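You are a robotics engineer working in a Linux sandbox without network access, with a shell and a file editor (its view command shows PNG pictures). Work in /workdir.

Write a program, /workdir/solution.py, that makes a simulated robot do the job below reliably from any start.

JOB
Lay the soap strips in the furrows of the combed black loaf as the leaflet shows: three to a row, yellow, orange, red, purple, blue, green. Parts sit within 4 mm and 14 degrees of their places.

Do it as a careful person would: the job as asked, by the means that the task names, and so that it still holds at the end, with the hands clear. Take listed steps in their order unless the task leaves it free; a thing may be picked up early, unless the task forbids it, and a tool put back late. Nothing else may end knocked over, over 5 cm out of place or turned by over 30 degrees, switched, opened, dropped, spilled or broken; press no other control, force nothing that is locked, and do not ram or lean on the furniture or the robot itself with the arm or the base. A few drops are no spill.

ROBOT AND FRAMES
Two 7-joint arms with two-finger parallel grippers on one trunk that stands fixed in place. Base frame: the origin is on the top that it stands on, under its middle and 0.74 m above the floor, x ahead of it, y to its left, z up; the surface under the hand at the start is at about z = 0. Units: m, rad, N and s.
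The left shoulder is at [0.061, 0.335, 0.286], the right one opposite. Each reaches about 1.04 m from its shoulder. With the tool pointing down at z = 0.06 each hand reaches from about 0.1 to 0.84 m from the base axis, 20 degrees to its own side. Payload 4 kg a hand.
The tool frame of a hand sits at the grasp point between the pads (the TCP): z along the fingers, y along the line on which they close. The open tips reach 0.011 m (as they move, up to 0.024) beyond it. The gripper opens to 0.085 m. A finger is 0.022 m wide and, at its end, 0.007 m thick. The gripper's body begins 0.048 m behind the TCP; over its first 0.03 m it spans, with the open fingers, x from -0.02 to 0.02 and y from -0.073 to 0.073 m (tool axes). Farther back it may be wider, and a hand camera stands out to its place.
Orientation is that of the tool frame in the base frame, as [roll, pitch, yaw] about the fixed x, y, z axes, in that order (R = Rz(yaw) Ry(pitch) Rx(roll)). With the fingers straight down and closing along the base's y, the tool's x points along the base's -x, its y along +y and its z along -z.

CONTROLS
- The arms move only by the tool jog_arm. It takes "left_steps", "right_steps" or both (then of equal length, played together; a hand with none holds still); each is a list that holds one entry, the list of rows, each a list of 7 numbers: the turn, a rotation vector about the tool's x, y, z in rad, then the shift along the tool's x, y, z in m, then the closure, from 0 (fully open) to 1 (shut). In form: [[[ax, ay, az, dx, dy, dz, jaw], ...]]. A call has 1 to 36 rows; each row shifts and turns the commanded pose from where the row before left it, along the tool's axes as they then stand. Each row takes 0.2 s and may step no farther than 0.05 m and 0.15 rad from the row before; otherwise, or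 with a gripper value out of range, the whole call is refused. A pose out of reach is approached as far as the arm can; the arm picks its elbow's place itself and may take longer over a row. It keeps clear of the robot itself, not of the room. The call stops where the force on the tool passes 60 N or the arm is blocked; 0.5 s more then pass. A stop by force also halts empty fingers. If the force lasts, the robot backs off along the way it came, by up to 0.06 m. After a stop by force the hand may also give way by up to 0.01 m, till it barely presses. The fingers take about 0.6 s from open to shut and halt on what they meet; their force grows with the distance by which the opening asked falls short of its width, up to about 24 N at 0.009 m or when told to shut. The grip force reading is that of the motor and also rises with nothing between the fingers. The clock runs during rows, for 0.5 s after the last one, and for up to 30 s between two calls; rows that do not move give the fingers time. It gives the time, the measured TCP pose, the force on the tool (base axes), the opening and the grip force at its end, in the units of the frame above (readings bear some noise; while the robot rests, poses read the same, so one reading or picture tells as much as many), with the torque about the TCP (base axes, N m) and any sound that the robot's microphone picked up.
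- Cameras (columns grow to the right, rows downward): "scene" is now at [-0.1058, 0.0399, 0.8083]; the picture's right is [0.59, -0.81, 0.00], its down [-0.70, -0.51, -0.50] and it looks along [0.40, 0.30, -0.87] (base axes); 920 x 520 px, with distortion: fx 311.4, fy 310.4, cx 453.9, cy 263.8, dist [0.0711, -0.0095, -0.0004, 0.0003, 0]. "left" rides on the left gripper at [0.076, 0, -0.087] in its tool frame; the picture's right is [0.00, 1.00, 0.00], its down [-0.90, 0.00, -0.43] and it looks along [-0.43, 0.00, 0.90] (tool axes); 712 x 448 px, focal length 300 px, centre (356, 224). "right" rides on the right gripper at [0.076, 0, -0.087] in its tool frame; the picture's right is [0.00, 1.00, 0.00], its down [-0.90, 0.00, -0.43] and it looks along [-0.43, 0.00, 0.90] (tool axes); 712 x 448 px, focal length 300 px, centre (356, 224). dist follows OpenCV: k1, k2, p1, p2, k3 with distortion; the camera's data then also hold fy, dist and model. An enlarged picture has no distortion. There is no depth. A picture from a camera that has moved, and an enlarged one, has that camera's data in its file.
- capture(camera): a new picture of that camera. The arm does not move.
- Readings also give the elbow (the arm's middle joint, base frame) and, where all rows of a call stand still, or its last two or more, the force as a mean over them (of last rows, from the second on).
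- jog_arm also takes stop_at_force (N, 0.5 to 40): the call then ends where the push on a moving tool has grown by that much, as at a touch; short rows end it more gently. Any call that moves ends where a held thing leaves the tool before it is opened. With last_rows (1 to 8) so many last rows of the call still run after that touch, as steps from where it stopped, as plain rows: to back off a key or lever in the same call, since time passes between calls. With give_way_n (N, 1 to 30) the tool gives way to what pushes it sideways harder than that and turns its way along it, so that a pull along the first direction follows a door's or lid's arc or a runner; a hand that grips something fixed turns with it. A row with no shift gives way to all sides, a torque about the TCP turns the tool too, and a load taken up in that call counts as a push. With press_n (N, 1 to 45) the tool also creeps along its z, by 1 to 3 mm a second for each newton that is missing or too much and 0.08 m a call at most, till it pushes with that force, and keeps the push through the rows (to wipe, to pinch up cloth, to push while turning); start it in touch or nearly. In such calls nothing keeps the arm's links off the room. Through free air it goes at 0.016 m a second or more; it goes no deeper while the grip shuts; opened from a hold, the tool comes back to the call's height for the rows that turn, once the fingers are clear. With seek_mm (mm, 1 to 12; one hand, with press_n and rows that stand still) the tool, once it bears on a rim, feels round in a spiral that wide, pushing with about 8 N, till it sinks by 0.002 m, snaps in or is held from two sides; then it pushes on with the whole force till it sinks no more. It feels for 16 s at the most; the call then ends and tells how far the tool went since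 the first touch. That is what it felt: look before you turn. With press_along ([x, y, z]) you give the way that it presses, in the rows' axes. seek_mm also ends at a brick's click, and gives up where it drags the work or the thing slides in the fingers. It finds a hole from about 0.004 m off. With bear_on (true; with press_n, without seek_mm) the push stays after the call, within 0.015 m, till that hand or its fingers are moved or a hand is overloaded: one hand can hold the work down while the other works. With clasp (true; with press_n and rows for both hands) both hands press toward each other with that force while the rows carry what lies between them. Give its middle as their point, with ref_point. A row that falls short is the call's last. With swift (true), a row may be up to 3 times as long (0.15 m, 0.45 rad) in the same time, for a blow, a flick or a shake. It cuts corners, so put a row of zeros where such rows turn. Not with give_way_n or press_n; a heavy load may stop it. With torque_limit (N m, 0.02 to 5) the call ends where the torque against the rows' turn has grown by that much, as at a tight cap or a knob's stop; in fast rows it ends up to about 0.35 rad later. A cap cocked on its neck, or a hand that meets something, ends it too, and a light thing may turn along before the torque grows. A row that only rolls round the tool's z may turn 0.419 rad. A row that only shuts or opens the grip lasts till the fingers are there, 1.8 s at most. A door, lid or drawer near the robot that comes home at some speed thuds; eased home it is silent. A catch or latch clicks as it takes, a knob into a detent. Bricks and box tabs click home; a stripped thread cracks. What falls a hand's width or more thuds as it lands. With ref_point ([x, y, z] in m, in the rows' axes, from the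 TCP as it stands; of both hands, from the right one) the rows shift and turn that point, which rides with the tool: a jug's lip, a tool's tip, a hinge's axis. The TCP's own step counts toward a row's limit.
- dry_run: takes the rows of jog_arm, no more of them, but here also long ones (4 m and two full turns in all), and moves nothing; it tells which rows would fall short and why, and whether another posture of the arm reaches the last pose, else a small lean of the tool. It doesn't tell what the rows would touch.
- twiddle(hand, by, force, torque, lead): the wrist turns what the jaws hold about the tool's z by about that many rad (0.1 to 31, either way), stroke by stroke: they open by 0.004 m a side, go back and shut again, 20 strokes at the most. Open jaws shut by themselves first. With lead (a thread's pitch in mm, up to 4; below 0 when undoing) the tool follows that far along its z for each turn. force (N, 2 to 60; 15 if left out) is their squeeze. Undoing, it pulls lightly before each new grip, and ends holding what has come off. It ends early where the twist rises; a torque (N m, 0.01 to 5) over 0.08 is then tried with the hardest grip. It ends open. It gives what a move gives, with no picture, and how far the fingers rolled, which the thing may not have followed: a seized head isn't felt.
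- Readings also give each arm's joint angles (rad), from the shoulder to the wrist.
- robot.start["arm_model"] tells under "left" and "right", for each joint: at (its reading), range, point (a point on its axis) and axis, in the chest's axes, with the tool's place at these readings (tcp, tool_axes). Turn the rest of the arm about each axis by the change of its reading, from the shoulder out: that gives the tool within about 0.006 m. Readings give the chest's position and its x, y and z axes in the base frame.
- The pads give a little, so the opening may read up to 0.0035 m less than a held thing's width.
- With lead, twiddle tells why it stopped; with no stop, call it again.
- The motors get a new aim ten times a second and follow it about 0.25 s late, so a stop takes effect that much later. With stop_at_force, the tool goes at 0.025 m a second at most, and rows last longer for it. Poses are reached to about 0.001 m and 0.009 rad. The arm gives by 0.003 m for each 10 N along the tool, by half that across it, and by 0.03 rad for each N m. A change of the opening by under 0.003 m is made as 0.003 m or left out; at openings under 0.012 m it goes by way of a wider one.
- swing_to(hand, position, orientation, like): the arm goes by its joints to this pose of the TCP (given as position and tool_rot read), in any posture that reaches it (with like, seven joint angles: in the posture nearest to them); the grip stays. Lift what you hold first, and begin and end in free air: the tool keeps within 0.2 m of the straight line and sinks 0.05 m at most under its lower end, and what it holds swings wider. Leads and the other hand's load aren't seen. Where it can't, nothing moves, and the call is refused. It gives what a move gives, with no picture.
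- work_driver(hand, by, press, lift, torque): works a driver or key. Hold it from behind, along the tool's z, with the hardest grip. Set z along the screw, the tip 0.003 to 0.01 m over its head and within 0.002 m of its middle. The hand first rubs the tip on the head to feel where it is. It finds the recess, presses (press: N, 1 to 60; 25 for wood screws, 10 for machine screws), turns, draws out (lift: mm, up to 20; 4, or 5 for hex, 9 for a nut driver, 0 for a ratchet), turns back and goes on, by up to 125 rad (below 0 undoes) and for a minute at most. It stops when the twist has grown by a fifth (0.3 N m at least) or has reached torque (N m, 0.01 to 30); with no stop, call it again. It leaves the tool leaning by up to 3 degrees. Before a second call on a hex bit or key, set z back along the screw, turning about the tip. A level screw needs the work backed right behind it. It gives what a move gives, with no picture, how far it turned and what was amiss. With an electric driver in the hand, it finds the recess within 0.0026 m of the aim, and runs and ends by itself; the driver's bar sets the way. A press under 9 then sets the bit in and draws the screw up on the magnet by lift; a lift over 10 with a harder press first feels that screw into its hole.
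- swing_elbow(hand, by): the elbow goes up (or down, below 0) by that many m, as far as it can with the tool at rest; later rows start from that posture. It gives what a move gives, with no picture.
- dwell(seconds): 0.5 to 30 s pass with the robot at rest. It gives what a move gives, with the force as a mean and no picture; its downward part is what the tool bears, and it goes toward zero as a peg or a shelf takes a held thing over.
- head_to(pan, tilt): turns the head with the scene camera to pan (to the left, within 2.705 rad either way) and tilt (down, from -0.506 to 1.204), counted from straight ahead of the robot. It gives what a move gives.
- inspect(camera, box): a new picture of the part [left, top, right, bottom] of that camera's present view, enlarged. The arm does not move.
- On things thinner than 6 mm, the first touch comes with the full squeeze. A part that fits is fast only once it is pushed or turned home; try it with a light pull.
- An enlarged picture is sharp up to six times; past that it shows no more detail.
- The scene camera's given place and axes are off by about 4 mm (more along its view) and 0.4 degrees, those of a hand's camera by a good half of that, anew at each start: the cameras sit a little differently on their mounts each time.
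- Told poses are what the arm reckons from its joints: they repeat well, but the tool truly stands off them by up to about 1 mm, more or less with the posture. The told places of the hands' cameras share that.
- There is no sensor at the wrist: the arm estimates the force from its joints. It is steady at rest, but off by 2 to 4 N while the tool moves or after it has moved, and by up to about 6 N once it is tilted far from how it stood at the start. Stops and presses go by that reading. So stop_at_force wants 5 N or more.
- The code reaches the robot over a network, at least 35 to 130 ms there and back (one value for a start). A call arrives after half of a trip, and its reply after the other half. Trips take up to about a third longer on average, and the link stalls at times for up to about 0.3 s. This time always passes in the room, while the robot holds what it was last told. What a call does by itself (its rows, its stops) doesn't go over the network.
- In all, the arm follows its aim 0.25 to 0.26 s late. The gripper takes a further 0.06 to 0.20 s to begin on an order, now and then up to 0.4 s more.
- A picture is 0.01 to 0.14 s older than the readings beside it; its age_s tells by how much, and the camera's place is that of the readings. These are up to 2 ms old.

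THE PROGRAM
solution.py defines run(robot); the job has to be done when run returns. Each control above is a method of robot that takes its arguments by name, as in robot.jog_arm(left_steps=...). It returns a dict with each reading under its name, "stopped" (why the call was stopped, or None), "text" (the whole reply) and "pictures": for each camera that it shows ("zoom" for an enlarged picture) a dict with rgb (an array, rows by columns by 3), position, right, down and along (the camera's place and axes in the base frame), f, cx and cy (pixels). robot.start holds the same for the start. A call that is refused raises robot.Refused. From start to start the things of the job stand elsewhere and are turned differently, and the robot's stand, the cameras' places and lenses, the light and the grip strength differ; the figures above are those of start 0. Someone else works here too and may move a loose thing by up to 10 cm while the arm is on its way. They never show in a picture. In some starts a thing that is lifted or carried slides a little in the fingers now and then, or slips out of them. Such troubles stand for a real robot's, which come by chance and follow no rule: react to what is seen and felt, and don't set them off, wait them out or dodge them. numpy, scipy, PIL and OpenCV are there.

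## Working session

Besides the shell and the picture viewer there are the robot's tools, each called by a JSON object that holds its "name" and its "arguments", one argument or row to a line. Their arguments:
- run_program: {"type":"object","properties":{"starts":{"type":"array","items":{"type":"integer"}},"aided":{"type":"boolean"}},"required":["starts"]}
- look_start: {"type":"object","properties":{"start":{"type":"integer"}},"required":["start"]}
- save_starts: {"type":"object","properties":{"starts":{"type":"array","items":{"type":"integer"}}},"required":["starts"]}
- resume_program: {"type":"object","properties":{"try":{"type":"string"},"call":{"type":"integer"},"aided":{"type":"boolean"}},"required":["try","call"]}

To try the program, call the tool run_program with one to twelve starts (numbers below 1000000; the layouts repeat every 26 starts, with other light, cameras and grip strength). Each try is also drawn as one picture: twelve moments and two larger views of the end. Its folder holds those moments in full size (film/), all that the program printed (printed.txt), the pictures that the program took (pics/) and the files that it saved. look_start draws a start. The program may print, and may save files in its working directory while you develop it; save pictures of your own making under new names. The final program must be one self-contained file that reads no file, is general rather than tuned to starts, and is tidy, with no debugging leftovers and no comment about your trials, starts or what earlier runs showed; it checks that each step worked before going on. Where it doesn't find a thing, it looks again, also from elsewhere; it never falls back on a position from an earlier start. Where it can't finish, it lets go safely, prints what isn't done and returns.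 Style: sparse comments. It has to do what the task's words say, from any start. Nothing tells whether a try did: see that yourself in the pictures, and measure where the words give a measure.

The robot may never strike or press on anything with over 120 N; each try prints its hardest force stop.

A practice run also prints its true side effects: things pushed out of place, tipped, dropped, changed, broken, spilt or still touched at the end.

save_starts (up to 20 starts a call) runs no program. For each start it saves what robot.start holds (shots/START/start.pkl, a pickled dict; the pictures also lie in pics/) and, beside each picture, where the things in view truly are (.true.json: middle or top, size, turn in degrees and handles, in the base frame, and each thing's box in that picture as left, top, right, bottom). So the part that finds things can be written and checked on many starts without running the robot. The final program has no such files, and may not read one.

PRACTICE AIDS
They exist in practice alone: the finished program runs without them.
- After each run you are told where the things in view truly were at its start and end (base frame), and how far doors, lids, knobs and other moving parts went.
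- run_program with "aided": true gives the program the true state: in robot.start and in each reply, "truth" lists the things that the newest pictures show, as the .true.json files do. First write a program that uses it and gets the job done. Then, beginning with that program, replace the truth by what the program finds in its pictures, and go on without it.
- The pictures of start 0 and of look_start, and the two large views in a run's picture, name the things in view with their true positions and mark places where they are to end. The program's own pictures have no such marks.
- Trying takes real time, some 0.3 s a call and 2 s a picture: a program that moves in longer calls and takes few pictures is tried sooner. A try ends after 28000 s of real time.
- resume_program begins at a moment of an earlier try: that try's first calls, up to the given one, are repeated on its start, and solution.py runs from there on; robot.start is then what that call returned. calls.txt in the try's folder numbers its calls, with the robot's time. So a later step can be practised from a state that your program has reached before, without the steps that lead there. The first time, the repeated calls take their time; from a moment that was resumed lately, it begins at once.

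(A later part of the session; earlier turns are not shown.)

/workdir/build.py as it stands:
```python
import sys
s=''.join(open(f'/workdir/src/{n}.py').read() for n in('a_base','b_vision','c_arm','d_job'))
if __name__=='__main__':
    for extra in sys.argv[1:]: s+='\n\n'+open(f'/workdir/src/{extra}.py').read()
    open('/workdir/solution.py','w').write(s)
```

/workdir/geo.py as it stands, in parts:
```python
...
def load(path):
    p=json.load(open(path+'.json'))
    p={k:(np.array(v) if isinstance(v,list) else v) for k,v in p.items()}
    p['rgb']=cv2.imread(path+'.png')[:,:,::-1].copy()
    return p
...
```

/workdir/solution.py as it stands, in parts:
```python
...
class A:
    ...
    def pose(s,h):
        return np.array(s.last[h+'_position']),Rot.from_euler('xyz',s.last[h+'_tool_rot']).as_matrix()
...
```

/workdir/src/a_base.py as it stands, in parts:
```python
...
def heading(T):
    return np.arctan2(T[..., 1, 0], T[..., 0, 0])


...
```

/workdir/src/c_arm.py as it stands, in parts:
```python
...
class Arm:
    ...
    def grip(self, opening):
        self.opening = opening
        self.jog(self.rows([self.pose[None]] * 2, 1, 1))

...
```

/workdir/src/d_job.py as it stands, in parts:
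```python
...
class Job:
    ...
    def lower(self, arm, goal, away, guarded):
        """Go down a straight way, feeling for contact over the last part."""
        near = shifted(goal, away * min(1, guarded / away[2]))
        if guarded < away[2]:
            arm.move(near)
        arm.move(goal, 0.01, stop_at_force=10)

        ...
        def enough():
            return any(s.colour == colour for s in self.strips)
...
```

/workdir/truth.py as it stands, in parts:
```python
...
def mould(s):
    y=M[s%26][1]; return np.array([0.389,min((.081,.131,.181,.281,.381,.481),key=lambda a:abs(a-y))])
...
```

```bash
cd /workdir && head -c 29000 src/d_job.py
```

```text
# ---------------------------------------------------------------- the job

def tool_at(tips):
    """Tool poses, fingers down, from frames at the fingertips."""
    return tips @ DOWN @ frame(z=-TIP)


def grip_table(offsets, pitches, rolls):
    """Grips in a strip's frame, the strip as it then sits in the tool, and what each costs."""
    offset, pitch, roll, flip = grid(offsets, deg(pitches), deg(rolls), (0, np.pi))
    z = np.maximum(GRIP_Z, 0.003 + 0.009 * np.sin(abs(pitch)) + (OPEN / 2 + 0.0076) * np.sin(abs(roll)))
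    grips, level = (tool_at(frame(offset, 0, z, pitch=pitch, roll=r) @ frame(yaw=flip)) for r in (roll, 0))
    return grips, inv(level), 40 * abs(offset) + 3 * abs(pitch) + 6 * abs(roll)


UPRIGHT_GRIPS = grip_table((0, -0.012, 0.012, -0.023, 0.023), (0,), (0, -5, 5, -10, 10))
LEANING_GRIPS = grip_table((0, -0.016, 0.016, -0.032, 0.032), (-12, 12, -24, 24, -36, 36, -48, 48), (0, -8, 8))
PLAIN_GRIPS = grip_table((0,), (0,), (0,))
END_GRIPS = grip_table((0, -0.03, 0.03), (0, -24, 24, -42, 42), (0,))


class Strip:
    def __init__(self, colour):
        self.colour, self.pose, self.scale, self.whole = colour, None, np.inf, False
        self.stamp, self.checked, self.failures = -1, None, 0


class Job:
    def __init__(self, robot):
        self.robot = robot
        self.arms = [Arm(robot, 'left'), Arm(robot, 'right')]
        self.mould = self.bench = None
        self.strips, self.laid, self.placers = [], {}, []
        self.cells = self.seen = None
        self.outlooks, self.pictures = {}, 0

    # -- the room

    def fixtures(self):
        solids = MAST + [arm.column for arm in self.arms]
        if self.mould is None:
            return solids + [Solid(frame(), 0.1, 1, -1.2, 1.2, 0, 0.12)]
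        solids += mould_solids(self.mould) + bench_solids(self.bench)
        if self.laid:
            solids.append(Solid(self.mould, -0.043, 0.043, -0.146, 0.146, 0, FLOOR_Z + HEIGHT))
        return solids

    def solids(self, without=None):
        return self.fixtures() + [strip_solid(s.pose) for s in self.strips if s is not without]

    def seat(self, slot, mould=None):
        return (self.mould if mould is None else mould) @ frame(FURROWS[slot[0]], SEATS[slot[1]], FLOOR_Z, np.pi / 2)

    # -- getting about

    def travel(self, arm, goal, q, then=(), without=None):
        """Take a hand to the goal, if it can get there and on through the legs in then."""
        for other in self.arms:
            if other is not arm and not other.parked:
                self.park(other)
        return self.go(arm, goal, q, then, without)

    def go(self, arm, goal, q, then=(), without=None):
        for legs in itertools.islice(arm.route(goal, q, self.solids(without)), 3):
            if arm.can(legs + list(then)):
                arm.follow(legs)
                return True
        return False

    def park(self, arm):
        side = np.sign(arm.base[1])
        x, z, yaw = grid((0.18, 0.26), (0.35, 0.42), deg(np.arange(0, 360, 30)))
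        poses = frame(x, arm.base[1] + 0.36 * side, z, yaw) @ DOWN
        q, ok = arm.solve(poses)
        order = np.argsort(arm.effort(q) + 0.3 * abs(q[:, 6]) + 99 * ~ok)
        if not any(self.go(arm, poses[i], q[i]) for i in order[:4]):
            arm.move(raised(arm.pose, max(0, 0.36 - arm.pose[2, 3])))
            self.swing(arm, poses[order[0]], q[order[0]])
        arm.parked = True

    def swing(self, arm, pose, q):
        try:
            arm.read(self.robot.swing_to(
                hand=arm.side, position=pose[:3, 3].tolist(), like=q.tolist(),
                orientation=Rotation.from_matrix(pose[:3, :3]).as_euler('xyz').tolist()))
        except self.robot.Refused as refusal:
            raise Trouble(f'{arm.side} arm cannot swing: {refusal}')

    def switch_cost(self, arm):
        return 2.0 * sum(not other.parked for other in self.arms if other is not arm)

    # -- the mould

    def find_mould(self):
        picture = self.robot.start['pictures']['scene']
        for pan in (0.0, 0.6, -0.6, 0.3, None):
            score, pose = spot_mould(View(picture), (0.42, 0.0), (0.22, 0.75), deg(np.arange(-30, 31, 2)))
            if score > 1.3:
                self.mould = self.bench = pose
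                break
            if pan is None:
                raise Trouble('the loaf was not found')
            for arm in self.arms:
                if not arm.parked:
                    self.park(arm)
            self.robot.head_to(pan=pan, tilt=1.05)
            picture = self.robot.capture(camera='scene')['pictures']['scene']
        corners = np.stack([self.seat(slot) for slot in itertools.product((0, 5), (0, 2))])
        for arm in sorted(self.arms, key=lambda arm: np.linalg.norm(arm.base - pose[:2, 3])):
            ok = [arm.solve(tool_at(raised(corners @ turn, z)))[1] for turn in (np.eye(4), FLIP) for z in (0.01, 0.1)]
            if np.all(np.reshape(ok, (2, 2, 4)).all(1).any(0)):
                self.placers.append(arm)
        if not self.placers:
            raise Trouble('the loaf is out of reach')
        views = self.calibrate(self.placers[0])
        self.bench = self.mould
        x, y = grid(np.arange(-0.45, 0.31, 0.03), np.arange(-0.57, 0.58, 0.03))
        cells = apply(self.bench, np.c_[x, y, np.full(len(x), 0.012)])
        free = clearance(cells[:, None], 0, self.fixtures()) > 0.008
        self.cells, self.seen = cells[free], np.zeros(free.sum(), bool)
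        self.weights = np.where((np.hypot(x, y) < 0.42) & (x < 0.17) & (abs(y) < 0.37), 1, 0.1)[free]
        for view in views:
            self.take_stock(self.placers[0], view)

    def calibrate(self, arm):
        """Measure the mould and this hand's camera against each other, from several sides."""
        x, y, z, yaw = np.array([(0.0, 0.05, 0.26, -90), (-0.02, -0.08, 0.18, 90), (0.0, -0.05, 0.26, 90),
                                 (0.02, 0.08, 0.18, -90), (-0.04, 0.0, 0.24, 180), (0.04, 0.0, 0.3, 20)]).T
        poses = self.mould @ frame(x, y, z, deg(yaw)) @ DOWN
        q, ok = arm.solve(poses)
        order = [i for i in np.argsort(q[:, 6] * -np.sign(arm.q[6] or 1)) if ok[i]]
        views = [arm.view() for i in order if self.travel(arm, poses[i], q[i])]
        if len(views) < 3:
            raise Trouble(f'the {arm.side} hand cannot look round the loaf')
        arm.cast = np.median([view.cast() for view in views], 0)
        widest = max(views, key=lambda view: view.shows(apply(self.mould, RIM_POINTS)).sum())
        _, rough = spot_mould(widest, self.mould[:2, 3], (0.025, 0.025), heading(self.mould) + deg(np.arange(-3, 4)))
        mould, mount, _, agree = fit_rim(views, rough, np.zeros(6), (0.007, 0.004, 0.002))
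        if agree < 0.5:
            raise Trouble('the rim of the mould could not be measured')
        self.mould, arm.mount, arm.calibrated = mould, mount, True
        for view in views:
            view.balance(arm.cast)
        return views

    def check_mould(self, arm, view):
        """The mould's pose as this picture has it; it is looked for anew if it has gone."""
        mould, _, expected, agree = fit_rim([view], self.mould, windows=(0.004 if arm.calibrated else 0.007, 0.002))
        if expected > 50 and agree < 0.2:
            self.refind_mould(arm)
            raise Trouble('the mould was not where it had been')
        return mould

    def refind_mould(self, arm):
        arm.move(raised(arm.pose, max(0, 0.24 - arm.pose[2, 3])))
        for arm in [arm] if arm.held is not None else self.placers:
            for z, yaw in ((0.33, 180), (0.33, 90), (0.33, -90), (0.33, 20)):
                pose = self.mould @ frame(z=z, yaw=deg(yaw)) @ frame(0.04) @ DOWN
                (q,), (ok,) = arm.solve(pose[None])
                if not (ok and self.travel(arm, pose, q)):
                    continue
                view = arm.view()
                _, rough = spot_mould(view, self.mould[:2, 3], (0.12, 0.12), heading(self.mould) + deg(np.arange(-40, 41, 2)))
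                mould, _, expected, agree = fit_rim([view], rough)
                if expected > 100 and agree > 0.6:
                    self.mould, self.outlooks = mould, {}
                    return

    # -- the strips on the bench

    def observe(self, arm):
        view = arm.view()
        self.check_mould(arm, view)
        self.take_stock(arm, view)

    def take_stock(self, arm, view):
        self.pictures += 1
        fixtures = self.fixtures()
        hidden = view.hidden(fixtures, HEIGHT / 2)
        self.seen |= view.shows(self.cells, fixtures, 20) & (np.linalg.norm(self.cells - view.eye, axis=1) < 0.55)
        for fit in sorted(find_strips(view, hidden), key=lambda fit: -fit.shown):
            known = [s for s in self.strips if s.colour == fit.colour and apart(s.pose, fit.pose)[0] < 0.025]
            strip = min(known, key=lambda s: apart(s.pose, fit.pose)[0]) if known else Strip(fit.colour)
            if strip.stamp == self.pictures:
                continue
            if not known:
                self.strips.append(strip)
            strip.stamp = self.pictures
            changed = known and fit.whole and (np.array(apart(strip.pose, fit.pose)) > (0.008, 0.1)).any()
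            close = fit.whole and fit.scale < 0.0011
            if changed or close or (fit.whole, -fit.scale) >= (strip.whole, -strip.scale):
                turned = known and np.cos(heading(strip.pose) - heading(fit.pose)) < 0
                strip.pose = fit.pose @ FLIP if turned else fit.pose
                strip.scale, strip.whole, strip.checked = fit.scale, fit.whole, arm if close else None
        for strip in list(self.strips):
            spine = apply(strip.pose, SPINE)
            if strip.stamp != self.pictures and view.shows(spine).all() and np.linalg.norm(spine[5] - view.eye) < 0.5:
                if not (view.silhouette(apply(strip.pose, SHAPE), 3) & hidden).any():
                    self.strips.remove(strip)

    def outlook(self, arm, points, spacing, heights):
        """Tool poses round some points, and which of the points the camera would see from each."""
        low, high = points[:, :2].min(0) - 0.1, points[:, :2].max(0) + 0.1
        x, y, z, yaw, pitch = grid(np.arange(low[0], high[0], spacing), np.arange(low[1], high[1], spacing),
                                   heights, deg(np.arange(0, 360, 45)) + heading(self.bench), deg((0, 25, -20)))
        poses = frame(x, y, z, yaw, pitch) @ DOWN @ frame(*-CAMERA[:3, 3])
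        local = apply(inv(poses @ CAMERA), points)
        a, b, c = local.transpose(2, 0, 1)
        span = np.linalg.norm(local, axis=-1)
        shown = (abs(a) < c) & (b > -0.64 * c) & (b < 0.06 * c) & (span < np.minimum(0.53, 1.6 * z[:, None]))
        keep = np.flatnonzero(shown.any(1) & (np.hypot(x - arm.base[0], y - arm.base[1]) < 0.85))
        q, ok = arm.solve(poses[keep])
        keep, q = keep[ok], q[ok]
        i, j = np.nonzero(shown[keep])
        eyes = np.c_[x, y, z][keep][i]
        for s in self.fixtures():
            clear = ~s.blocks(eyes, points[j] - eyes, 0.006)
            i, j, eyes = i[clear], j[clear], eyes[clear]
        shown = np.zeros((len(keep), len(points)), bool)
        shown[i, j] = True
        return SimpleNamespace(arm=arm, poses=poses[keep], q=q, shown=shown, span=span[keep].mean(1))

    def look_from_best(self, outlooks, merits):
        """Look from the best viewpoint that can be reached; those tried are struck off."""
        merit, which, index = (np.concatenate(part) for part in zip(
            *[(m, np.full(len(m), k), np.arange(len(m))) for k, m in enumerate(merits)]))
        refusals = 0
        for n in np.argsort(-merit)[:150]:
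            o, i = outlooks[which[n]], index[n]
            if merit[n] <= 0 or refusals > 10:
                break
            o.shown[i] = False
            if o.arm.room(o.poses[i, None], self.solids(), max(o.arm.opening, OPEN), q=o.q[i, None])[0] > 0.025:
                o.arm.opening = OPEN
                if self.travel(o.arm, o.poses[i], o.q[i]):
                    self.observe(o.arm)
                    return True
                refusals += 1
        return False

    def look_at(self, strip, arms):
        points = apply(strip.pose, SHAPE[[0, 8, 16, 24, 4, 12, 20, 28]])
        outlooks = [self.outlook(arm, points, 0.045, (0.2, 0.27)) for arm in arms]
        jitter = np.random.default_rng(self.pictures)
        return self.look_from_best(outlooks, [
            o.shown.all(1) / (o.arm.effort(o.q) + 15 * o.span + self.switch_cost(o.arm)
                              + min(strip.failures, 3) * jitter.random(len(o.q))) for o in outlooks])

    def missing(self, colour):
        row = list(COLOURS).index(colour)
        return 3 - sum(slot[0] == row for slot in self.laid) - sum(s.colour == colour for s in self.strips)

    def survey(self, enough):
        """Look over what has not been seen of the bench until enough() holds."""
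        for _ in range(16):
            if enough():
                break
            for arm in self.arms:
                if arm not in self.outlooks:
                    self.outlooks[arm] = self.outlook(arm, self.cells, 0.1, (0.28, 0.38))
            outlooks = list(self.outlooks.values())
            gains = [o.shown @ (self.weights * ~self.seen) for o in outlooks]
            if not self.look_from_best(outlooks, [(gain > 0.25) * gain / (2 + o.arm.effort(o.q) + self.switch_cost(o.arm))
                                                  for o, gain in zip(outlooks, gains)]):
                break
        return enough()

    # -- choosing what to do

    def grips(self, pose, arms, table, solids, margin=MARGIN):
        """Grips of a table that fit a strip at this pose, cheapest first."""
        options = []
        for arm in arms:
            poses = pose @ table[0]
            q, ok = arm.solve(poses)
            which = np.flatnonzero(ok)
            room = arm.room(poses[which], solids, OPEN, q=q[which]) if len(which) else []
            for i, gap in zip(which, room):
                if gap >= margin:
                    cost = table[2][i] + 200 * max(0, 0.014 - gap) + 0.5 * arm.effort(q[i]) + self.switch_cost(arm)
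                    options.append(SimpleNamespace(arm=arm, grip=table[0][i], held=table[1][i], q=q[i], gap=gap,
                                                   cost=cost + 3 * max(0, abs(q[i, 6]) - 2.5) + 3 * max(0, 0.4 - q[i, 5])))
        return sorted(options, key=lambda option: option.cost)

    def way_out(self, option, pose, solids):
        """Find the straight way by which the hand comes to a grip and leaves with the strip."""
        arm, at = option.arm, pose @ option.grip
        lying = clearance(apply(pose, SPINE)[None], WIDTH / 2, solids)[0]
        back = -at[:3, 2]
        for away in (back, np.array([0, 0, 1.0]), (back + [0, 0, 1]) / 2):
            hover = shifted(at, 0.09 * away)
            (q,), (ok,) = arm.solve(hover[None])
            way = line(at, hover)[::3]
            if (ok and abs(q - option.q).max() < 1 and arm.room(way, solids, OPEN).min() >= MARGIN
                    and clearance(apply(way @ inv(option.grip), SPINE), WIDTH / 2, solids).min() >= min(0.003, lying - 0.0005)):
                option.away, option.hover, option.q_hover = 0.09 * away, hover, q
                return True
        return False

    def options(self, strip, lay=True):
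        """Workable grips on a strip, cheapest first; those marked direct can lay it at once."""
        solids = self.solids(without=strip)
        for arms, table in ((self.arms, UPRIGHT_GRIPS), (self.arms, LEANING_GRIPS)):
            options = self.grips(strip.pose, arms, table, solids)
            for option in options:
                option.strip, option.direct = strip, lay and table is UPRIGHT_GRIPS and option.arm in self.placers
                option.cost += 6 * (not option.direct) + 2 * strip.failures
            for option in sorted(options, key=lambda option: option.cost)[:60]:
                if self.way_out(option, strip.pose, solids):
                    yield option

    def can_grip(self, pose, arms, table, solids, margin):
        return any(self.way_out(option, pose, solids) for option in self.grips(pose, arms, table, solids, margin)[:6])

    # -- handling a strip

    def approach(self, arm, strip, hover):
        """At the hover pose: whether the strip has just been seen closely, and lies as planned."""
        planned = strip.pose
        self.observe(arm)
        if strip not in self.strips or (np.array(apart(planned, strip.pose)) > (0.006, 0.09)).any():
            return False
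        if strip.checked is not arm:
            strip.failures += 1
            self.look_at(strip, [arm])
            return False
        return True

    def needs_look(self, arm, strip, hover):
        eye = (hover @ CAMERA)[:3, 3]
        rays = apply(strip.pose, SHAPE) - eye
        return strip.checked is not arm and any(s.blocks(eye, rays, 0.005).any() for s in self.fixtures())

    def lower(self, arm, goal, away, guarded):
        """Go down a straight way, feeling for contact over the last part."""
        near = shifted(goal, away * min(1, guarded / away[2]))
        if guarded < away[2]:
            arm.move(near)
        arm.move(goal, 0.01, stop_at_force=10)

    def pick(self, strip, lay=True):
        """Take up a strip. Returns the grip used, or None if things have to be planned anew."""
        for option in itertools.islice(self.options(strip, lay), 14):
            arm = option.arm
            if self.needs_look(arm, strip, option.hover):
                strip.failures += not self.look_at(strip, [arm]) or strip.checked is not arm
                return None
            arm.opening = OPEN
            if self.travel(arm, option.hover, option.q_hover, [line(option.hover, strip.pose @ option.grip)]):
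                break
        else:
            self.drag(strip)
            return None
        if not self.approach(arm, strip, option.hover):
            return None
        goal, solids = strip.pose @ option.grip, self.solids(without=strip)
        gap = arm.room(line(goal, shifted(goal, option.away))[::3], solids, OPEN).min()
        if gap < MARGIN - 0.001:
            return None
        for other in self.strips:
            other.checked = None
        if gap < 0.012:
            arm.move(shifted(goal, option.away))
        self.lower(arm, goal, option.away, 0.02 if gap > 0.012 else 0.07)
        arm.settle(goal, 0.0008)
        arm.grip(0.0)
        if not 0.0105 < arm.width < 0.017:
            raise Trouble(f'the fingers closed to {arm.width:.4f} m on a {strip.colour} strip')
        self.strips.remove(strip)
        option.width, option.origin = arm.width, strip.pose
        arm.held = option.held
        view = arm.view()
        if option.direct:
            arm.held = self.in_hand(arm, view, strip.colour, raised(arm.pose @ arm.held, -(arm.pose @ arm.held)[2, 3]), True)
        arm.move(shifted(arm.pose, option.away))
        return option

    def in_hand(self, arm, view, colour, expected, both_ends):
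        """The held strip's pose in the tool frame, taking it to be level at the expected height."""
        region = view.silhouette(apply(expected, SHAPE), 30)
        hidden = np.zeros_like(region)
        if not both_ends:
            hidden[int(view.project(apply(arm.pose, [(0.014, 0, TIP)]))[0, 1]):] = True
        mask = view.mask(colour) & region & ~hidden
        _, labels = cv2.connectedComponents(mask.astype(np.uint8))
        core = view.silhouette(apply(expected, SPINE[1:-1])) & mask
        mask = np.isin(labels, labels[core])
        if not core.any() or mask.sum() < 300:
            raise Trouble(f'the {colour} strip is not between the fingers')
        arm.fit = fit = fit_outline(view, mask, hidden, expected)
        return inv(arm.pose) @ fit.pose

    def release(self, arm, opening, away):
        arm.held = None
        arm.grip(opening)
        arm.move(shifted(arm.pose, away))

    def lay(self, option, slot):
        """Carry the held strip to its seat. Returns False if it has to be gripped anew."""
        arm, colour = option.arm, option.strip.colour
        depth = arm.held[2, 3] - TIP
        tips = FLOOR_Z + HEIGHT + 0.0011 if slot[0] else RIM_Z + 0.0025

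        def over_seat(mould, turn):
            strip = self.seat(slot, mould) @ turn
            aim = strip @ inv(arm.held)
            return tool_at(frame(*aim[:2, 3], tips, heading(aim @ DOWN)))

        goals = np.stack([over_seat(self.mould, turn) for turn in (np.eye(4), FLIP)])
        q, ok = arm.solve(raised(goals, 0.035))
        for i in np.argsort(arm.effort(q)):
            if ok[i] and self.travel(arm, raised(goals[i], 0.035), q[i], [line(raised(goals[i], 0.035), goals[i])]):
                turn = (np.eye(4), FLIP)[i]
                break
        else:
            return False
        first = arm.held
        for last in (False, True):
            view = arm.view()
            mould = self.check_mould(arm, view)
            arm.held = self.in_hand(arm, view, colour, arm.pose @ first, False)
            if abs(arm.held - first)[0, 3] > 0.0012 or abs(arm.width - option.width) > 0.001:
                arm.held = first
                arm.move(raised(arm.pose, 0.05))
                return False
            goal = over_seat(mould, turn)
            if not last:
                arm.move(goal, 0.012)
            arm.settle(goal, 0.0005)
        self.release(arm, LOOSE, [0, 0, 0.085])
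        self.laid[slot] = colour
        view = arm.view()
        self.judge(view, self.check_mould(arm, view), slot)
        return True

    def judge(self, view, mould, slot):
        seat = self.seat(slot, mould)
        hidden = view.hand > 0
        for other in self.laid:
            if other != slot and other[0] == slot[0]:
                hidden |= view.silhouette(apply(self.seat(other, mould), SHAPE), 1)
        region = view.silhouette(apply(seat, SHAPE * (1.05, 1.5, 1)))
        mask = view.mask(self.laid[slot]) & region & ~hidden
        if mask.sum() < 100:
            return None
        fit = fit_outline(view, mask, hidden | ~region, seat)
        fit.offset = inv(seat) @ fit.pose
        return fit

    def set_down(self, option, keep_clear=()):
        """Put the held strip on a free spot from which it can be laid."""
        arm, solids = option.arm, self.solids() + list(keep_clear)
        inner = self.cells[self.seen & (self.weights == 1)]
        cell, yaw = grid(np.arange(len(inner)), deg(np.arange(0, 360, 30)))
        spots = frame(*inner[cell, :2].T, 0, yaw)
        spots = spots[clearance(apply(spots, SPINE), 0, solids) > 0.027]
        unseen = self.cells[~self.seen]
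        spots = spots[[np.linalg.norm(unseen - T[:3, 3], axis=1).min(initial=1) > 0.05 for T in spots]]
        grip = inv(arm.held)
        q, ok = arm.solve(spots @ grip)
        cost = 0.5 * arm.effort(q) + 3 * np.linalg.norm(spots[:, :2, 3] - self.mould[:2, 3], axis=1)
        tried = 0
        for i in np.flatnonzero(ok)[np.argsort(cost[ok])]:
            way = SimpleNamespace(arm=arm, grip=grip, q=q[i])
            if (arm.room(spots[i, None] @ grip, solids, OPEN, q=q[i, None])[0] < 0.01 or not self.way_out(way, spots[i], solids)
                    or not any(abs(o.q[6]) < 2.6 and o.q[5] > 0.4 for o in self.grips(spots[i], self.placers, PLAIN_GRIPS, solids, 0.014))):
                continue
            goal = raised(spots[i] @ grip, 0.001)
            if self.travel(arm, way.hover, way.q_hover, [line(way.hover, goal)]):
                self.lower(arm, goal, way.away, 0.015)
                self.release(arm, OPEN, way.away)
                self.observe(arm)
                return
            tried += 1
            if tried > 10:
                break
        raise Trouble('there is no free spot to put a strip down')

    def drags(self, strip):
        """Straight drags, fingertips on the strip, to where it can be gripped; the best first."""
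        fixtures, others = self.fixtures(), [s for s in self.strips if s is not strip]
        along = np.add.outer((90, -90), (0, -2, 2, -4.5, 4.5, -8, 8)).ravel()
        angles = np.r_[heading(self.bench) + deg(np.r_[along, np.arange(0, 360, 30)]), heading(strip.pose) + np.array([0, np.pi])]
        steps = np.arange(0, 0.3, 0.02)
        yaw, lean, at, aside = grid(deg(np.arange(0, 360, 30)) + heading(self.bench), deg((0, -4, 4, 8)), (0, -0.022, 0.022), (0, -0.005, 0.005))
        touch = apply(strip.pose, np.c_[at, aside, np.full(len(at), HEIGHT - 0.003)])
        hands = tool_at(frame(*touch.T, yaw, lean))
        room = self.arms[0].room(hands, fixtures, 0.0)
        bother = 3 * abs(lean) + 15 * abs(at) + 100 * abs(aside)
        hands, bother = hands[room > MARGIN], bother[room > MARGIN]
        plans = []
        for angle in angles:
            moves = steps[:, None] * [np.cos(angle), np.sin(angle), 0]
            poses = shifted(np.tile(strip.pose, (len(steps), 1, 1)), moves)
            spines = apply(poses, SPINE)
            free = clearance(spines, WIDTH / 2, fixtures)
            alive, least = np.arange(len(hands)), np.full(len(hands), 0.03)
            for k, move in enumerate(moves):
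                if free[k] < min(0.004, free[0] - 0.0005) or not len(alive):
                    break
                least[alive] = np.minimum(least[alive], self.arms[0].room(shifted(hands[alive], move), fixtures, 0.0))
                alive = alive[least[alive] > MARGIN]
                if k and len(alive):
                    blockers = [s for s in others if clearance(spines[:k + 1], WIDTH / 2, [strip_solid(s.pose)]).min() < 0.012]
                    costs = bother[alive] + 300 * np.maximum(0, 0.012 - least[alive])
                    plans.append(SimpleNamespace(move=move, goal=poses[k], blockers=blockers, hands=hands[alive[np.argsort(costs)]],
                                                 cost=8 * steps[k] + 4 * len(blockers) + costs.min(),
                                                 lane=[strip_solid(T) for T in poses[:k + 1]]))
        for plan in sorted(plans, key=lambda plan: plan.cost):
            solids = fixtures + [strip_solid(s.pose) for s in others if s not in plan.blockers]
            if not self.can_grip(plan.goal, self.arms, END_GRIPS, solids, 0.009):
                continue
            for arm in sorted(self.arms, key=lambda arm: (not arm.calibrated, self.switch_cost(arm))):
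                stops = [plan.hands, shifted(plan.hands, plan.move), raised(plan.hands, 0.13), raised(shifted(plan.hands, plan.move), 0.13)]
                q, ok = (np.stack(part) for part in zip(*map(arm.solve, stops)))
                for i in np.flatnonzero(ok.all(0) & (np.ptp(q, axis=0).max(1) < 1.5))[:3]:
                    down, up = line(stops[2][i], stops[0][i]), line(stops[1][i], stops[3][i])
                    if arm.room(np.concatenate([down, up])[::3], solids, 0.0).min() > MARGIN:
                        yield SimpleNamespace(**vars(plan), arm=arm, q=q[2, i], legs=[down, line(down[-1], up[0]), up])

    def drag(self, strip):
        """Draw a strip out of a spot that is too tight for the fingers."""
        for plan in itertools.islice(self.drags(strip), 12):
            arm = plan.arm
            if plan.blockers:
                option = self.pick(plan.blockers[0], lay=False)
                if option:
                    self.set_down(option, plan.lane)
                return
            if strip.checked is not arm:
                strip.failures += not self.look_at(strip, [arm]) or strip.checked is not arm
                return
            arm.opening = 0.0
            if self.travel(arm, plan.legs[0][0], plan.q, plan.legs):
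                break
        else:
            strip.failures += 1
            raise Trouble(f'a {strip.colour} strip lies out of reach')
        planned = strip.pose
        self.observe(arm)
        if strip not in self.strips or apart(planned, strip.pose)[0] > 0.003:
            return
        touch = plan.legs[0][-1]
        self.lower(arm, raised(touch, 0.007), np.array([0, 0, 0.123]), 0.09)
        arm.follow([line(arm.pose, touch), *plan.legs[1:2]], 0.003)
        strip.pose, strip.checked, strip.whole = plan.goal, None, False
        arm.move(plan.legs[2][-1], 0.02)
        self.observe(arm)

    # -- the whole job

    def recover(self):
        """After trouble: open an empty or failed hand and draw it back."""
        for arm in self.arms:
            if arm.parked:
                continue
            try:
                if arm.width < 0.005 or arm.pose[2, 3] < 0.06:
                    arm.held = None
                if arm.held is None:
                    arm.grip(OPEN)
                if arm.pose[2, 3] < 0.17:
                    arm.move(shifted(arm.pose, -0.09 * arm.pose[:3, 2]), 0.015)
                if arm.held is not None:
                    self.set_down(SimpleNamespace(arm=arm))
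                else:
                    self.observe(arm)
            except Trouble as trouble:
              
```

```bash
cd /workdir && tail -c +28300 src/d_job.py; cat tp.py truth.py; ls runs
```

```text
def recover(self):
        """After trouble: open an empty or failed hand and draw it back."""
        for arm in self.arms:
            if arm.parked:
                continue
            try:
                if arm.width < 0.005 or arm.pose[2, 3] < 0.06:
                    arm.held = None
                if arm.held is None:
                    arm.grip(OPEN)
                if arm.pose[2, 3] < 0.17:
                    arm.move(shifted(arm.pose, -0.09 * arm.pose[:3, 2]), 0.015)
                if arm.held is not None:
                    self.set_down(SimpleNamespace(arm=arm))
                else:
                    self.observe(arm)
            except Trouble as trouble:
                print(trouble)

    def search(self, colour):
        def enough():
            return any(s.colour == colour for s in self.strips)
        if not self.survey(enough):
            self.seen[:], self.outlooks = False, {}
            self.survey(enough)
        return enough()

    def free_all(self):
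        for _ in range(12):
            stuck = [s for s in self.strips if s.failures < 4 and not any(self.options(s))]
            if not stuck:
                break
            try:
                self.drag(stuck[0])
            except Trouble as trouble:
                print(trouble)
                self.recover()

    def fill(self, slot):
        colour = list(COLOURS)[slot[0]]
        for _ in range(24):
            if slot in self.laid:
                return
            try:
                if not self.search(colour):
                    return
                strip = min((s for s in self.strips if s.colour == colour),
                            key=lambda s: next((o.cost for o in self.options(s)), 20 + 2 * s.failures))
                best = next(self.options(strip), None)
                if best and best.direct and not best.arm.calibrated:
                    self.calibrate(best.arm)
                option = self.pick(strip)
                if option and not (option.direct and option.arm.calibrated and self.lay(option, slot)):
                    self.set_down(option)
            except Trouble as trouble:
                print(trouble)
                self.recover()

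    def work(self):
        self.find_mould()
        self.survey(lambda: all(self.missing(colour) <= 0 for colour in COLOURS))
        self.free_all()
        for slot in itertools.product(range(6), range(3)):
            self.fill(slot)


def run(robot):
    job = Job(robot)
    try:
        job.work()
    except Trouble as trouble:
        print(trouble)
        job.recover()
    for arm in job.arms:
        if not arm.parked:
            job.park(arm)
    for slot in itertools.product(range(6), range(3)):
        if slot not in job.laid:
            print(f'not done: {list(COLOURS)[slot[0]]} strip {slot[1] + 1} is not in its furrow')
# offline planner check on true layouts
import pickle,time,truth,build,sys
exec(build.s)
def setup(s):
    S=pickle.load(open(f'shots/{s}/start.pkl','rb')); job=Job(SimpleNamespace(start=S))
    job.mould=job.bench=frame(*truth.mould(s))
    corners=np.stack([job.seat(slot) for slot in itertools.product((0,5),(0,2))])
    for arm in job.arms:
        ok=[arm.solve(tool_at(raised(corners@turn,z)))[1] for turn in(np.eye(4),FLIP) for z in(.01,.1)]
        if np.all(np.reshape(ok,(2,2,4)).all(1).any(0)): job.placers.append(arm)
    job.arms[0].calibrated=True
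    for c,x,y,a in truth.strips(s):
        t=Strip(c); t.pose=frame(x,y,0,deg(a)); job.strips.append(t)
    return job
if __name__=='__main__':
  for s in map(int,sys.argv[1:]):
    job=setup(s); t0=time.time(); out=[]
    for t in job.strips:
        o=next(job.options(t),None); rel=np.round((inv(job.mould)@t.pose)[:2,3],3)
        if o is None:
            t1=time.time(); p=next(job.drags(t),None)
            out.append(f'\n   STUCK {t.colour} {rel} {np.degrees(heading(t.pose)):.0f} '+(f'drag {p.arm.side} {np.round(p.move[:2],3)} blockers {len(p.blockers)} cost {p.cost:.1f} {time.time()-t1:.1f}s' if p else 'NONE')+'\n  ')
        else: out.append(o.arm.side[0]+('' if o.direct else '*')+(f'({o.gap*1000:.0f})' if o.gap<.009 else '')+('' if abs(o.grip[0,2])<.01 else f'p{np.degrees(np.arcsin(o.grip[0,2])):.0f}'))
    print(s,len(job.placers),f'{time.time()-t0:.1f}s',*out)
import json,pickle,numpy as np
M=pickle.load(open('/workdir/mould.pkl','rb'))
def mould(s):
    y=M[s%26][1]; return np.array([0.389,min((.081,.131,.181,.281,.381,.481),key=lambda a:abs(a-y))])
def strips(s):
    o={}
    for c in('scene','left','right'):
        for t in json.load(open(f'/workdir/shots/{s}/pics/000_{c}.true.json'))['things']:
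            if 'strip' in t['name']: o[tuple(t['centre'])]=(t['name'].split()[0],*t['centre'][:2],t['yaw'])
    return list(o.values())
if __name__=='__main__':
    for s in range(26):
        m=mould(s);S=strips(s)
        print(s,m[1],len(S),[(n,round(x-m[0],3),round(y-m[1],3),a) for n,x,y,a in S if x-m[0]>0.05 and abs(y-m[1])<.25])
003_start2
004_start2
005_start2
006_start2
007_start2
008_start2
009_start2
010_start8
011_start8
012_start8
013_start8
014_start6
015_start6
016_start6
017_start0
017_start6
```

View /workdir/start0/pics/000_scene.png

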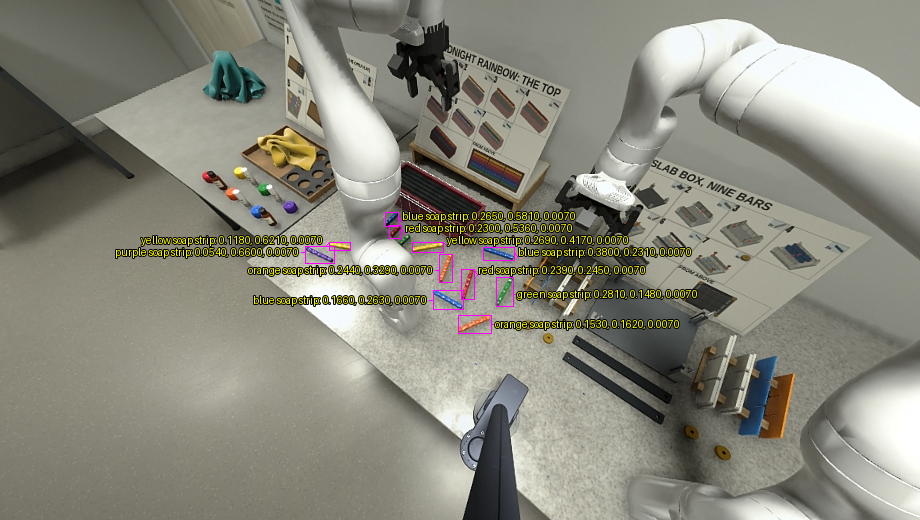

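```bash
cd /workdir && cat runs/013_start8/printed.txt | tail -30; ls runs/013_start8 runs/013_start8/pics | head -30; head -20 runs/013_start8/calls.txt | cut -c1-250; python -c "
import json;print(json.dumps(json.load(open('shots/0/pics/000_scene.true.json')))[:1500])"; cat lay.py | head -40
```

```text
[]
Traceback (most recent call last):
  File "solution.py", line 43, in run
    t=min(green(),key=lambda t:t['centre'][1]); c=np.array(t['centre']); y=np.radians(t['yaw']); d=np.array([np.cos(y),np.sin(y),0]); d*=np.sign(d[1])
ValueError: min() iterable argument is empty
runs/013_start8:
calls.txt
film
film.png
pics
printed.txt
solution.py

runs/013_start8/pics:
000_left.json
000_left.png
000_right.json
000_right.png
000_scene.json
000_scene.png
003_left.json
003_left.png
1 2.3 s jog_arm
2 4.4 s jog_arm
3 4.4 s capture
{"time_s": 0.0, "things": [{"name": "yellow soap strip", "centre": [0.269, 0.417, 0.007], "size": [0.095, 0.013, 0.015], "yaw": -41.0, "tilt": 0, "foot_top_z": [0.0, 0.015], "box": [412, 242, 443, 252]}, {"name": "yellow soap strip", "centre": [0.281, 0.745, 0.007], "size": [0.095, 0.013, 0.015], "yaw": 127.0, "tilt": 0, "foot_top_z": [0.0, 0.015]}, {"name": "yellow soap strip", "centre": [0.118, 0.621, 0.007], "size": [0.095, 0.013, 0.015], "yaw": -65.0, "tilt": 0, "foot_top_z": [0.0, 0.015], "box": [329, 242, 350, 250]}, {"name": "orange soap strip", "centre": [0.391, 0.706, 0.007], "size": [0.095, 0.013, 0.015], "yaw": -23.0, "tilt": 0, "foot_top_z": [0.0, 0.015]}, {"name": "orange soap strip", "centre": [0.244, 0.329, 0.007], "size": [0.095, 0.013, 0.015], "yaw": 19.0, "tilt": 0, "foot_top_z": [0.0, 0.015], "box": [439, 254, 452, 282]}, {"name": "orange soap strip", "centre": [0.153, 0.162, 0.007], "size": [0.095, 0.013, 0.015], "yaw": 151.0, "tilt":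 0, "foot_top_z": [0.0, 0.015], "box": [458, 315, 491, 333]}, {"name": "red soap strip", "centre": [0.239, 0.245, 0.007], "size": [0.095, 0.013, 0.015], "yaw": 19.0, "tilt": 0, "foot_top_z": [0.0, 0.015], "box": [461, 269, 474, 299]}, {"name": "red soap strip", "centre": [0.23, 0.536, 0.007], "size": [0.095, 0.013, 0.015], "yaw": 4.0, "tilt": 0, "foot_top_z": [0.0, 0.015], "box": [389, 225, 401, 238]}, {"name": "red soap strip", "centre": [0.49, 0.424, 0.007], "size": [0.095, 0.013, 0.015], "yaw": -67.0, "tilt": 0, "foot_top_z
from geo import *
import pickle
def find(p):
    res=0.002
    im=ortho(p,0.1,0.7,-0.5,0.9,0.0996,res).astype(np.float32)+4
    R,G,B=im[...,0],im[...,1],im[...,2]
    red=np.clip(((R-G)/R-0.25)/0.25,0,1)*(B>G*0.9)
    dark=((im.max(2)<90)&(red<0.3)&(im.max(2)>5)).astype(np.float32)
    best=None
    for yaw in np.radians(np.arange(-10,10.1,1)):
        X,Y=np.meshgrid(np.arange(45,-46,-1)*res,np.arange(90,-91,-1)*res,indexing='ij')
        u=X*np.cos(yaw)+Y*np.sin(yaw);v=-X*np.sin(yaw)+Y*np.cos(yaw)
        box=lambda a,b:((abs(u)<a)&(abs(v)<b)).astype(np.float32)
        ring=box(.052,.154)-box(.0445,.148); inn=box(.04,.143); out=box(.058,.16)-box(.053,.155)
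        sc=cv2.filter2D(red.astype(np.float32),-1,ring/ring.sum()-inn/inn.sum()-.5*out/out.sum())+cv2.filter2D(dark,-1,inn/inn.sum())
        i,j=np.unravel_index(sc.argmax(),sc.shape)
        if best is None or sc[i,j]>best[0]: best=(sc[i,j],0.7-i*res,0.9-j*res,yaw)
    return best
out={}
ims=[]
for s in range(26):
    p=load(f'shots/{s}/pics/000_scene'); b=find(p)
    l=load(f'shots/{s}/pics/000_left'); bl=find(l)
    print(s,np.round(b,3),np.round(bl,3))
    out[s]=bl[1:] if bl[0]>1.0 else b[1:]
pickle.dump(out,open('mould.pkl','wb'))
W=np.full((900,1100,3),255,np.uint8)
px=lambda x,y:(int(550-y*1000*1.2),int(330-x*1000*1.2))
cv2.rectangle(W,px(.052,.154),px(-.052,-.154),(0,0,200),2)
for s in range(26):
    T=json.load(open(f'shots/{s}/pics/000_scene.true.json'))['things']
    for t in T:
        c=np.array(t['centre'][:2])-out[s][:2]; a=np.radians(t['yaw']); d=.0475*np.array([np.cos(a),np.sin(a)])
        cv2.line(W,px(*(c-d)),px(*(c+d)),(120,120,120),1)
        db=min(np.hypot(t['centre'][0]-.06,t['centre'][1]-.33),np.hypot(t['centre'][0]-.06,t['centre'][1]+.33))
        dm=np.hypot(*t['centre'][:2])
        dd=np.hypot(max(abs(c[0])-.052,0),max(abs(c[1])-.154,0))
        if dd<0.065 or db<0.15 or dm<0.13:
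            print(s,t['name'][:6],t['centre'][:2],t['yaw'],'rel',np.round(c,3),'mould',round(dd,3),'base',round(db,3),'mast',round(dm,3))
        if dd<0.065: cv2.line(W,px(*(c-d)),px(*(c+d)),(255,0,0),2);cv2.putText(W,str(s),px(*c),0,.5,(0,0,255),1)
```

```bash
cd /workdir && cat > src/dev.py <<'EOF'
import time as _time, traceback as _tb
np.set_printoptions(precision=4, suppress=True, linewidth=200)
class Proxy:
    def __init__(s, r):
        s.r, s.start, s.Refused, s.n, s.clock, s.truth = r, r.start, r.Refused, 0, 0, r.start.get('truth')
        s.counts = {}
    def __getattr__(s, name):
        def call(**k):
            s.n += 1; s.counts[name] = s.counts.get(name, 0) + 1
            rep = getattr(s.r, name)(**k)
            s.clock = rep.get('clock', s.clock)
            if rep.get('truth'): s.truth = rep['truth']
            if name == 'dry_run' and 'fall short' in rep['text']: log('   dry:', rep['text'][:230].replace('\n', ' '))
            if rep.get('stopped'): log('   STOP', rep['stopped'])
            for l in rep['text'].split('\n'):
                if 'sound' in l.lower() or 'heard' in l.lower(): log('   SOUND', l[:200])
            return rep
        return call
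PX = None
def log(*a): print(f'[{PX.n:4d} {PX.clock:6.1f} {_time.process_time():5.1f}]', *a, flush=True)
def desc(x):
    if isinstance(x, Strip): return f'{x.colour}({x.pose[0,3]:.3f},{x.pose[1,3]:.3f},{np.degrees(heading(x.pose)):.0f})'
    if isinstance(x, Arm): return x.side
    if isinstance(x, SimpleNamespace):
        if hasattr(x, 'grip'): return f'<{x.arm.side} direct={getattr(x,"direct",None)} gap={getattr(x,"gap",0)*1000:.0f} w={getattr(x,"width",0):.4f} at={x.grip[0,3]:.3f} p={np.degrees(np.arcsin(x.grip[0,2])):.0f} r={np.degrees(np.arcsin(x.grip[1,2])):.0f}>'
        return '<..>'
    if isinstance(x, (tuple, bool, str, int, type(None))): return str(x)
    return type(x).__name__
def traced(cls, name, after=None):
    f = getattr(cls, name)
    def g(self, *a, **k):
        log(name, *map(desc, a))
        try: r = f(self, *a, **k)
        except Trouble as t:
            log(' ', name, 'TROUBLE', t); raise
        if after: after(self, r, *a)
        return r
    setattr(cls, name, g)
def things():
    t = PX.truth or []
    return [x for x in (t['things'] if isinstance(t, dict) else t) if 'strip' in x['name']]
def _cal(job, r, arm): log('  mould', job.mould[:2, 3], np.degrees(heading(job.mould)).round(2), 'mount', arm.mount, 'cast', arm.cast, 'views', len(r))
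def _sur(job, r, *a): log('  known', len(job.strips), 'seen', job.seen.mean().round(2), r, *map(desc, job.strips))
def _pick(job, r, *a): log('  ->', desc(r), '' if r is None else f'held {r.arm.held[:2,3]} q {r.arm.q}')
for n in ('drag', 'set_down', 'recover', 'look_at', 'park', 'refind_mould', 'swing'): traced(Job, n)
traced(Job, 'calibrate', _cal); traced(Job, 'pick', _pick)
traced(Job, 'lay', lambda job, r, *a: log('  ->', r))
_survey = Job.survey
def survey(self, enough):
    if enough(): return True
    log('survey'); r = _survey(self, enough); _sur(self, r); return r
Job.survey = survey
_judge = Job.judge
def judge(self, view, mould, slot):
    fit = _judge(self, view, mould, slot)
    seat = self.seat(slot, mould); s = ''
    T = [t for t in things() if t['name'].startswith(list(COLOURS)[slot[0]])]
    if T:
        t = min(T, key=lambda t: np.linalg.norm(t['centre'][:2] - seat[:2, 3]))
        s = f"true {t['centre']} yaw {t['yaw']} tilt {t.get('tilt')} seat {seat[:2,3]}"
    log('  judge', slot, None if fit is None else f'{fit.offset[:2,3]*1000} {np.degrees(heading(fit.offset)):.1f} err {fit.error*1000:.2f} fill {fit.filled:.2f}', s)
    return fit
Job.judge = judge
_run = run
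def run(robot):
    global PX
    PX = Proxy(robot)
    try: _run(PX)
    except Exception: _tb.print_exc(); print(_tb.format_exc())
    log('END', PX.counts)
    print('.' * 1500)
EOF
python build.py dev && python -c "import runpy;runpy.run_path('solution.py')"
```

```text
(no output)
```

{"name": "run_program", "arguments": {
  "starts": [1,4],
  "aided": true
}}

```text
start 1: the program ran to its end; ended at 12 s after 5 calls; force stops 0; side effects: none; picture: runs/018_start1/film.png
truly, at the start (base frame, m): yellow soap strip middle [0.247, 0.063, 0.007], turned 4.0 degrees; yellow soap strip middle [0.166, 0.355, 0.007], turned 175.0 degrees; yellow soap strip middle [0.31, 0.358, 0.007], turned 69.0 degrees; orange soap strip middle [0.134, -0.043, 0.007], turned -82.0 degrees; orange soap strip middle [0.245, -0.072, 0.007], turned -8.0 degrees; orange soap strip middle [0.38, -0.15, 0.007], turned -5.0 degrees; red soap strip middle [0.144, -0.173, 0.007], turned 29.0 degrees; red soap strip middle [0.157, 0.091, 0.007], turned -86.0 degrees; red soap strip middle [0.242, -0.016, 0.007], turned 2.0 degrees; purple soap strip middle [0.261, 0.28, 0.007], turned -85.0 degrees; purple soap strip middle [0.441, 0.318, 0.007], turned 158.0 degrees; purple soap strip middle [0.236, 0.026, 0.007], turned 0.0 degrees; blue soap strip middle [0.261, 0.181, 0.007], turned -12.0 degrees; blue soap strip middle [0.254, -0.152, 0.007], turned -7.0 degrees; blue soap strip middle [0.462, -0.207, 0.007], turned 149.0 degrees; green soap strip middle [0.205, -0.241, 0.007], turned -18.0 degrees
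truly, at the end (base frame, m): yellow soap strip middle [0.247, 0.063, 0.007], turned 4.0 degrees; yellow soap strip middle [0.166, 0.355, 0.007], turned 175.0 degrees; yellow soap strip middle [0.31, 0.358, 0.007], turned 69.0 degrees; orange soap strip middle [0.134, -0.043, 0.007], turned -82.0 degrees; orange soap strip middle [0.245, -0.072, 0.007], turned -8.0 degrees; orange soap strip middle [0.38, -0.15, 0.007], turned -5.0 degrees; red soap strip middle [0.144, -0.173, 0.007], turned 29.0 degrees; red soap strip middle [0.157, 0.091, 0.007], turned -86.0 degrees; red soap strip middle [0.242, -0.016, 0.007], turned 2.0 degrees; purple soap strip middle [0.261, 0.28, 0.007], turned -85.0 degrees; purple soap strip middle [0.441, 0.318, 0.007], turned 158.0 degrees; purple soap strip middle [0.236, 0.026, 0.007], turned 0.0 degrees; blue soap strip middle [0.261, 0.181, 0.007], turned -12.0 degrees; blue soap strip middle [0.254, -0.152, 0.007], turned -7.0 degrees; blue soap strip middle [0.462, -0.207, 0.007], turned 149.0 degrees; green soap strip middle [0.205, -0.241, 0.007], turned -18.0 degrees
: 'left_position'
Traceback (most recent call last):
  File "solution.py", line 1306, in run
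    try: _run(PX)
         ~~~~^^^^
  File "solution.py", line 1227, in run
    job.work()
    ~~~~~~~~^^
  File "solution.py", line 1217, in work
    self.find_mould()
    ~~~~~~~~~~~~~~~^^
  File "solution.py", line 721, in find_mould
    views = self.calibrate(self.placers[0])
  File "solution.py", line 1271, in g
    try: r = f(self, *a, **k)
             ~^^^^^^^^^^^^^^^
  File "solution.py", line 738, in calibrate
    views = [arm.view() for i in order if self.travel(arm, poses[i], q[i])]
             ~~~~~~~~^^
  File "solution.py", line 597, in view
    reply = self.read(self.robot.capture(camera=self.side))
  File "solution.py", line 463, in read
    self.pose = frame(*reply[self.side + '_position'], *reply[self.side + '_tool_rot'][::-1])
                       ~~~~~^^^^^^^^^^^^^^^^^^^^^^^^^
KeyError: 'left_position'

[   5   12.3   1.6] END {'dry_run': 2, 'jog_arm': 2, 'capture': 1}
......................................................................................................................................................................................................................................................................................................................................................................................................................................................................................................................................................................................................................................................................................................................................................................................................................................................................................................................................................................................................................................................................................................................................................................................................................................................................................................................................................................................................................................................................................................................................................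......

start 4: the program ran to its end; ended at 12 s after 5 calls; force stops 0; side effects: none; picture: runs/018_start4/film.png
truly, at the start (base frame, m): yellow soap strip middle [0.298, 0.005, 0.007], turned -113.0 degrees; yellow soap strip middle [0.202, 0.559, 0.007], turned -3.0 degrees; yellow soap strip middle [0.123, 0.6, 0.007], turned -170.0 degrees; orange soap strip middle [0.174, 0.437, 0.007], turned -14.0 degrees; orange soap strip middle [0.262, 0.145, 0.007], turned -4.0 degrees; orange soap strip middle [0.151, 0.268, 0.007], turned -84.0 degrees; red soap strip middle [0.374, -0.012, 0.007], turned 73.0 degrees; red soap strip middle [0.23, 0.352, 0.007], turned 8.0 degrees; red soap strip middle [0.231, 0.202, 0.007], turned 168.0 degrees; purple soap strip middle [0.326, 0.549, 0.007], turned -150.0 degrees; purple soap strip middle [0.257, 0.255, 0.007], turned -166.0 degrees; blue soap strip middle [0.235, 0.392, 0.007], turned 1.0 degrees; blue soap strip middle [0.216, 0.091, 0.007], turned -19.0 degrees; blue soap strip middle [0.466, 0.035, 0.007], turned 70.0 degrees; green soap strip middle [0.174, -0.005, 0.007], turned 74.0 degrees; green soap strip middle [0.249, 0.477, 0.007], turned 1.0 degrees
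truly, at the end (base frame, m): yellow soap strip middle [0.298, 0.005, 0.007], turned -113.0 degrees; yellow soap strip middle [0.202, 0.559, 0.007], turned -3.0 degrees; yellow soap strip middle [0.123, 0.6, 0.007], turned -170.0 degrees; orange soap strip middle [0.174, 0.437, 0.007], turned -14.0 degrees; orange soap strip middle [0.262, 0.145, 0.007], turned -4.0 degrees; orange soap strip middle [0.151, 0.268, 0.007], turned -84.0 degrees; red soap strip middle [0.374, -0.012, 0.007], turned 73.0 degrees; red soap strip middle [0.23, 0.352, 0.007], turned 8.0 degrees; red soap strip middle [0.231, 0.202, 0.007], turned 168.0 degrees; purple soap strip middle [0.326, 0.549, 0.007], turned -150.0 degrees; purple soap strip middle [0.257, 0.255, 0.007], turned -166.0 degrees; blue soap strip middle [0.235, 0.392, 0.007], turned 1.0 degrees; blue soap strip middle [0.216, 0.091, 0.007], turned -19.0 degrees; blue soap strip middle [0.466, 0.035, 0.007], turned 70.0 degrees; green soap strip middle [0.174, -0.005, 0.007], turned 74.0 degrees; green soap strip middle [0.249, 0.477, 0.007], turned 1.0 degrees
: 'left_position'
Traceback (most recent call last):
  File "solution.py", line 1306, in run
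    try: _run(PX)
         ~~~~^^^^
  File "solution.py", line 1227, in run
    job.work()
    ~~~~~~~~^^
  File "solution.py", line 1217, in work
    self.find_mould()
    ~~~~~~~~~~~~~~~^^
  File "solution.py", line 721, in find_mould
    views = self.calibrate(self.placers[0])
  File "solution.py", line 1271, in g
    try: r = f(self, *a, **k)
             ~^^^^^^^^^^^^^^^
  File "solution.py", line 738, in calibrate
    views = [arm.view() for i in order if self.travel(arm, poses[i], q[i])]
             ~~~~~~~~^^
  File "solution.py", line 597, in view
    reply = self.read(self.robot.capture(camera=self.side))
  File "solution.py", line 463, in read
    self.pose = frame(*reply[self.side + '_position'], *reply[self.side + '_tool_rot'][::-1])
                       ~~~~~^^^^^^^^^^^^^^^^^^^^^^^^^
KeyError: 'left_position'

[   5   12.2   1.6] END {'dry_run': 2, 'jog_arm': 2, 'capture': 1}
......................................................................................................................................................................................................................................................................................................................................................................................................................................................................................................................................................................................................................................................................................................................................................................................................................................................................................................................................................................................................................................................................................................................................................................................................................................................................................................................................................................................................................................................................................................................................................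......
```

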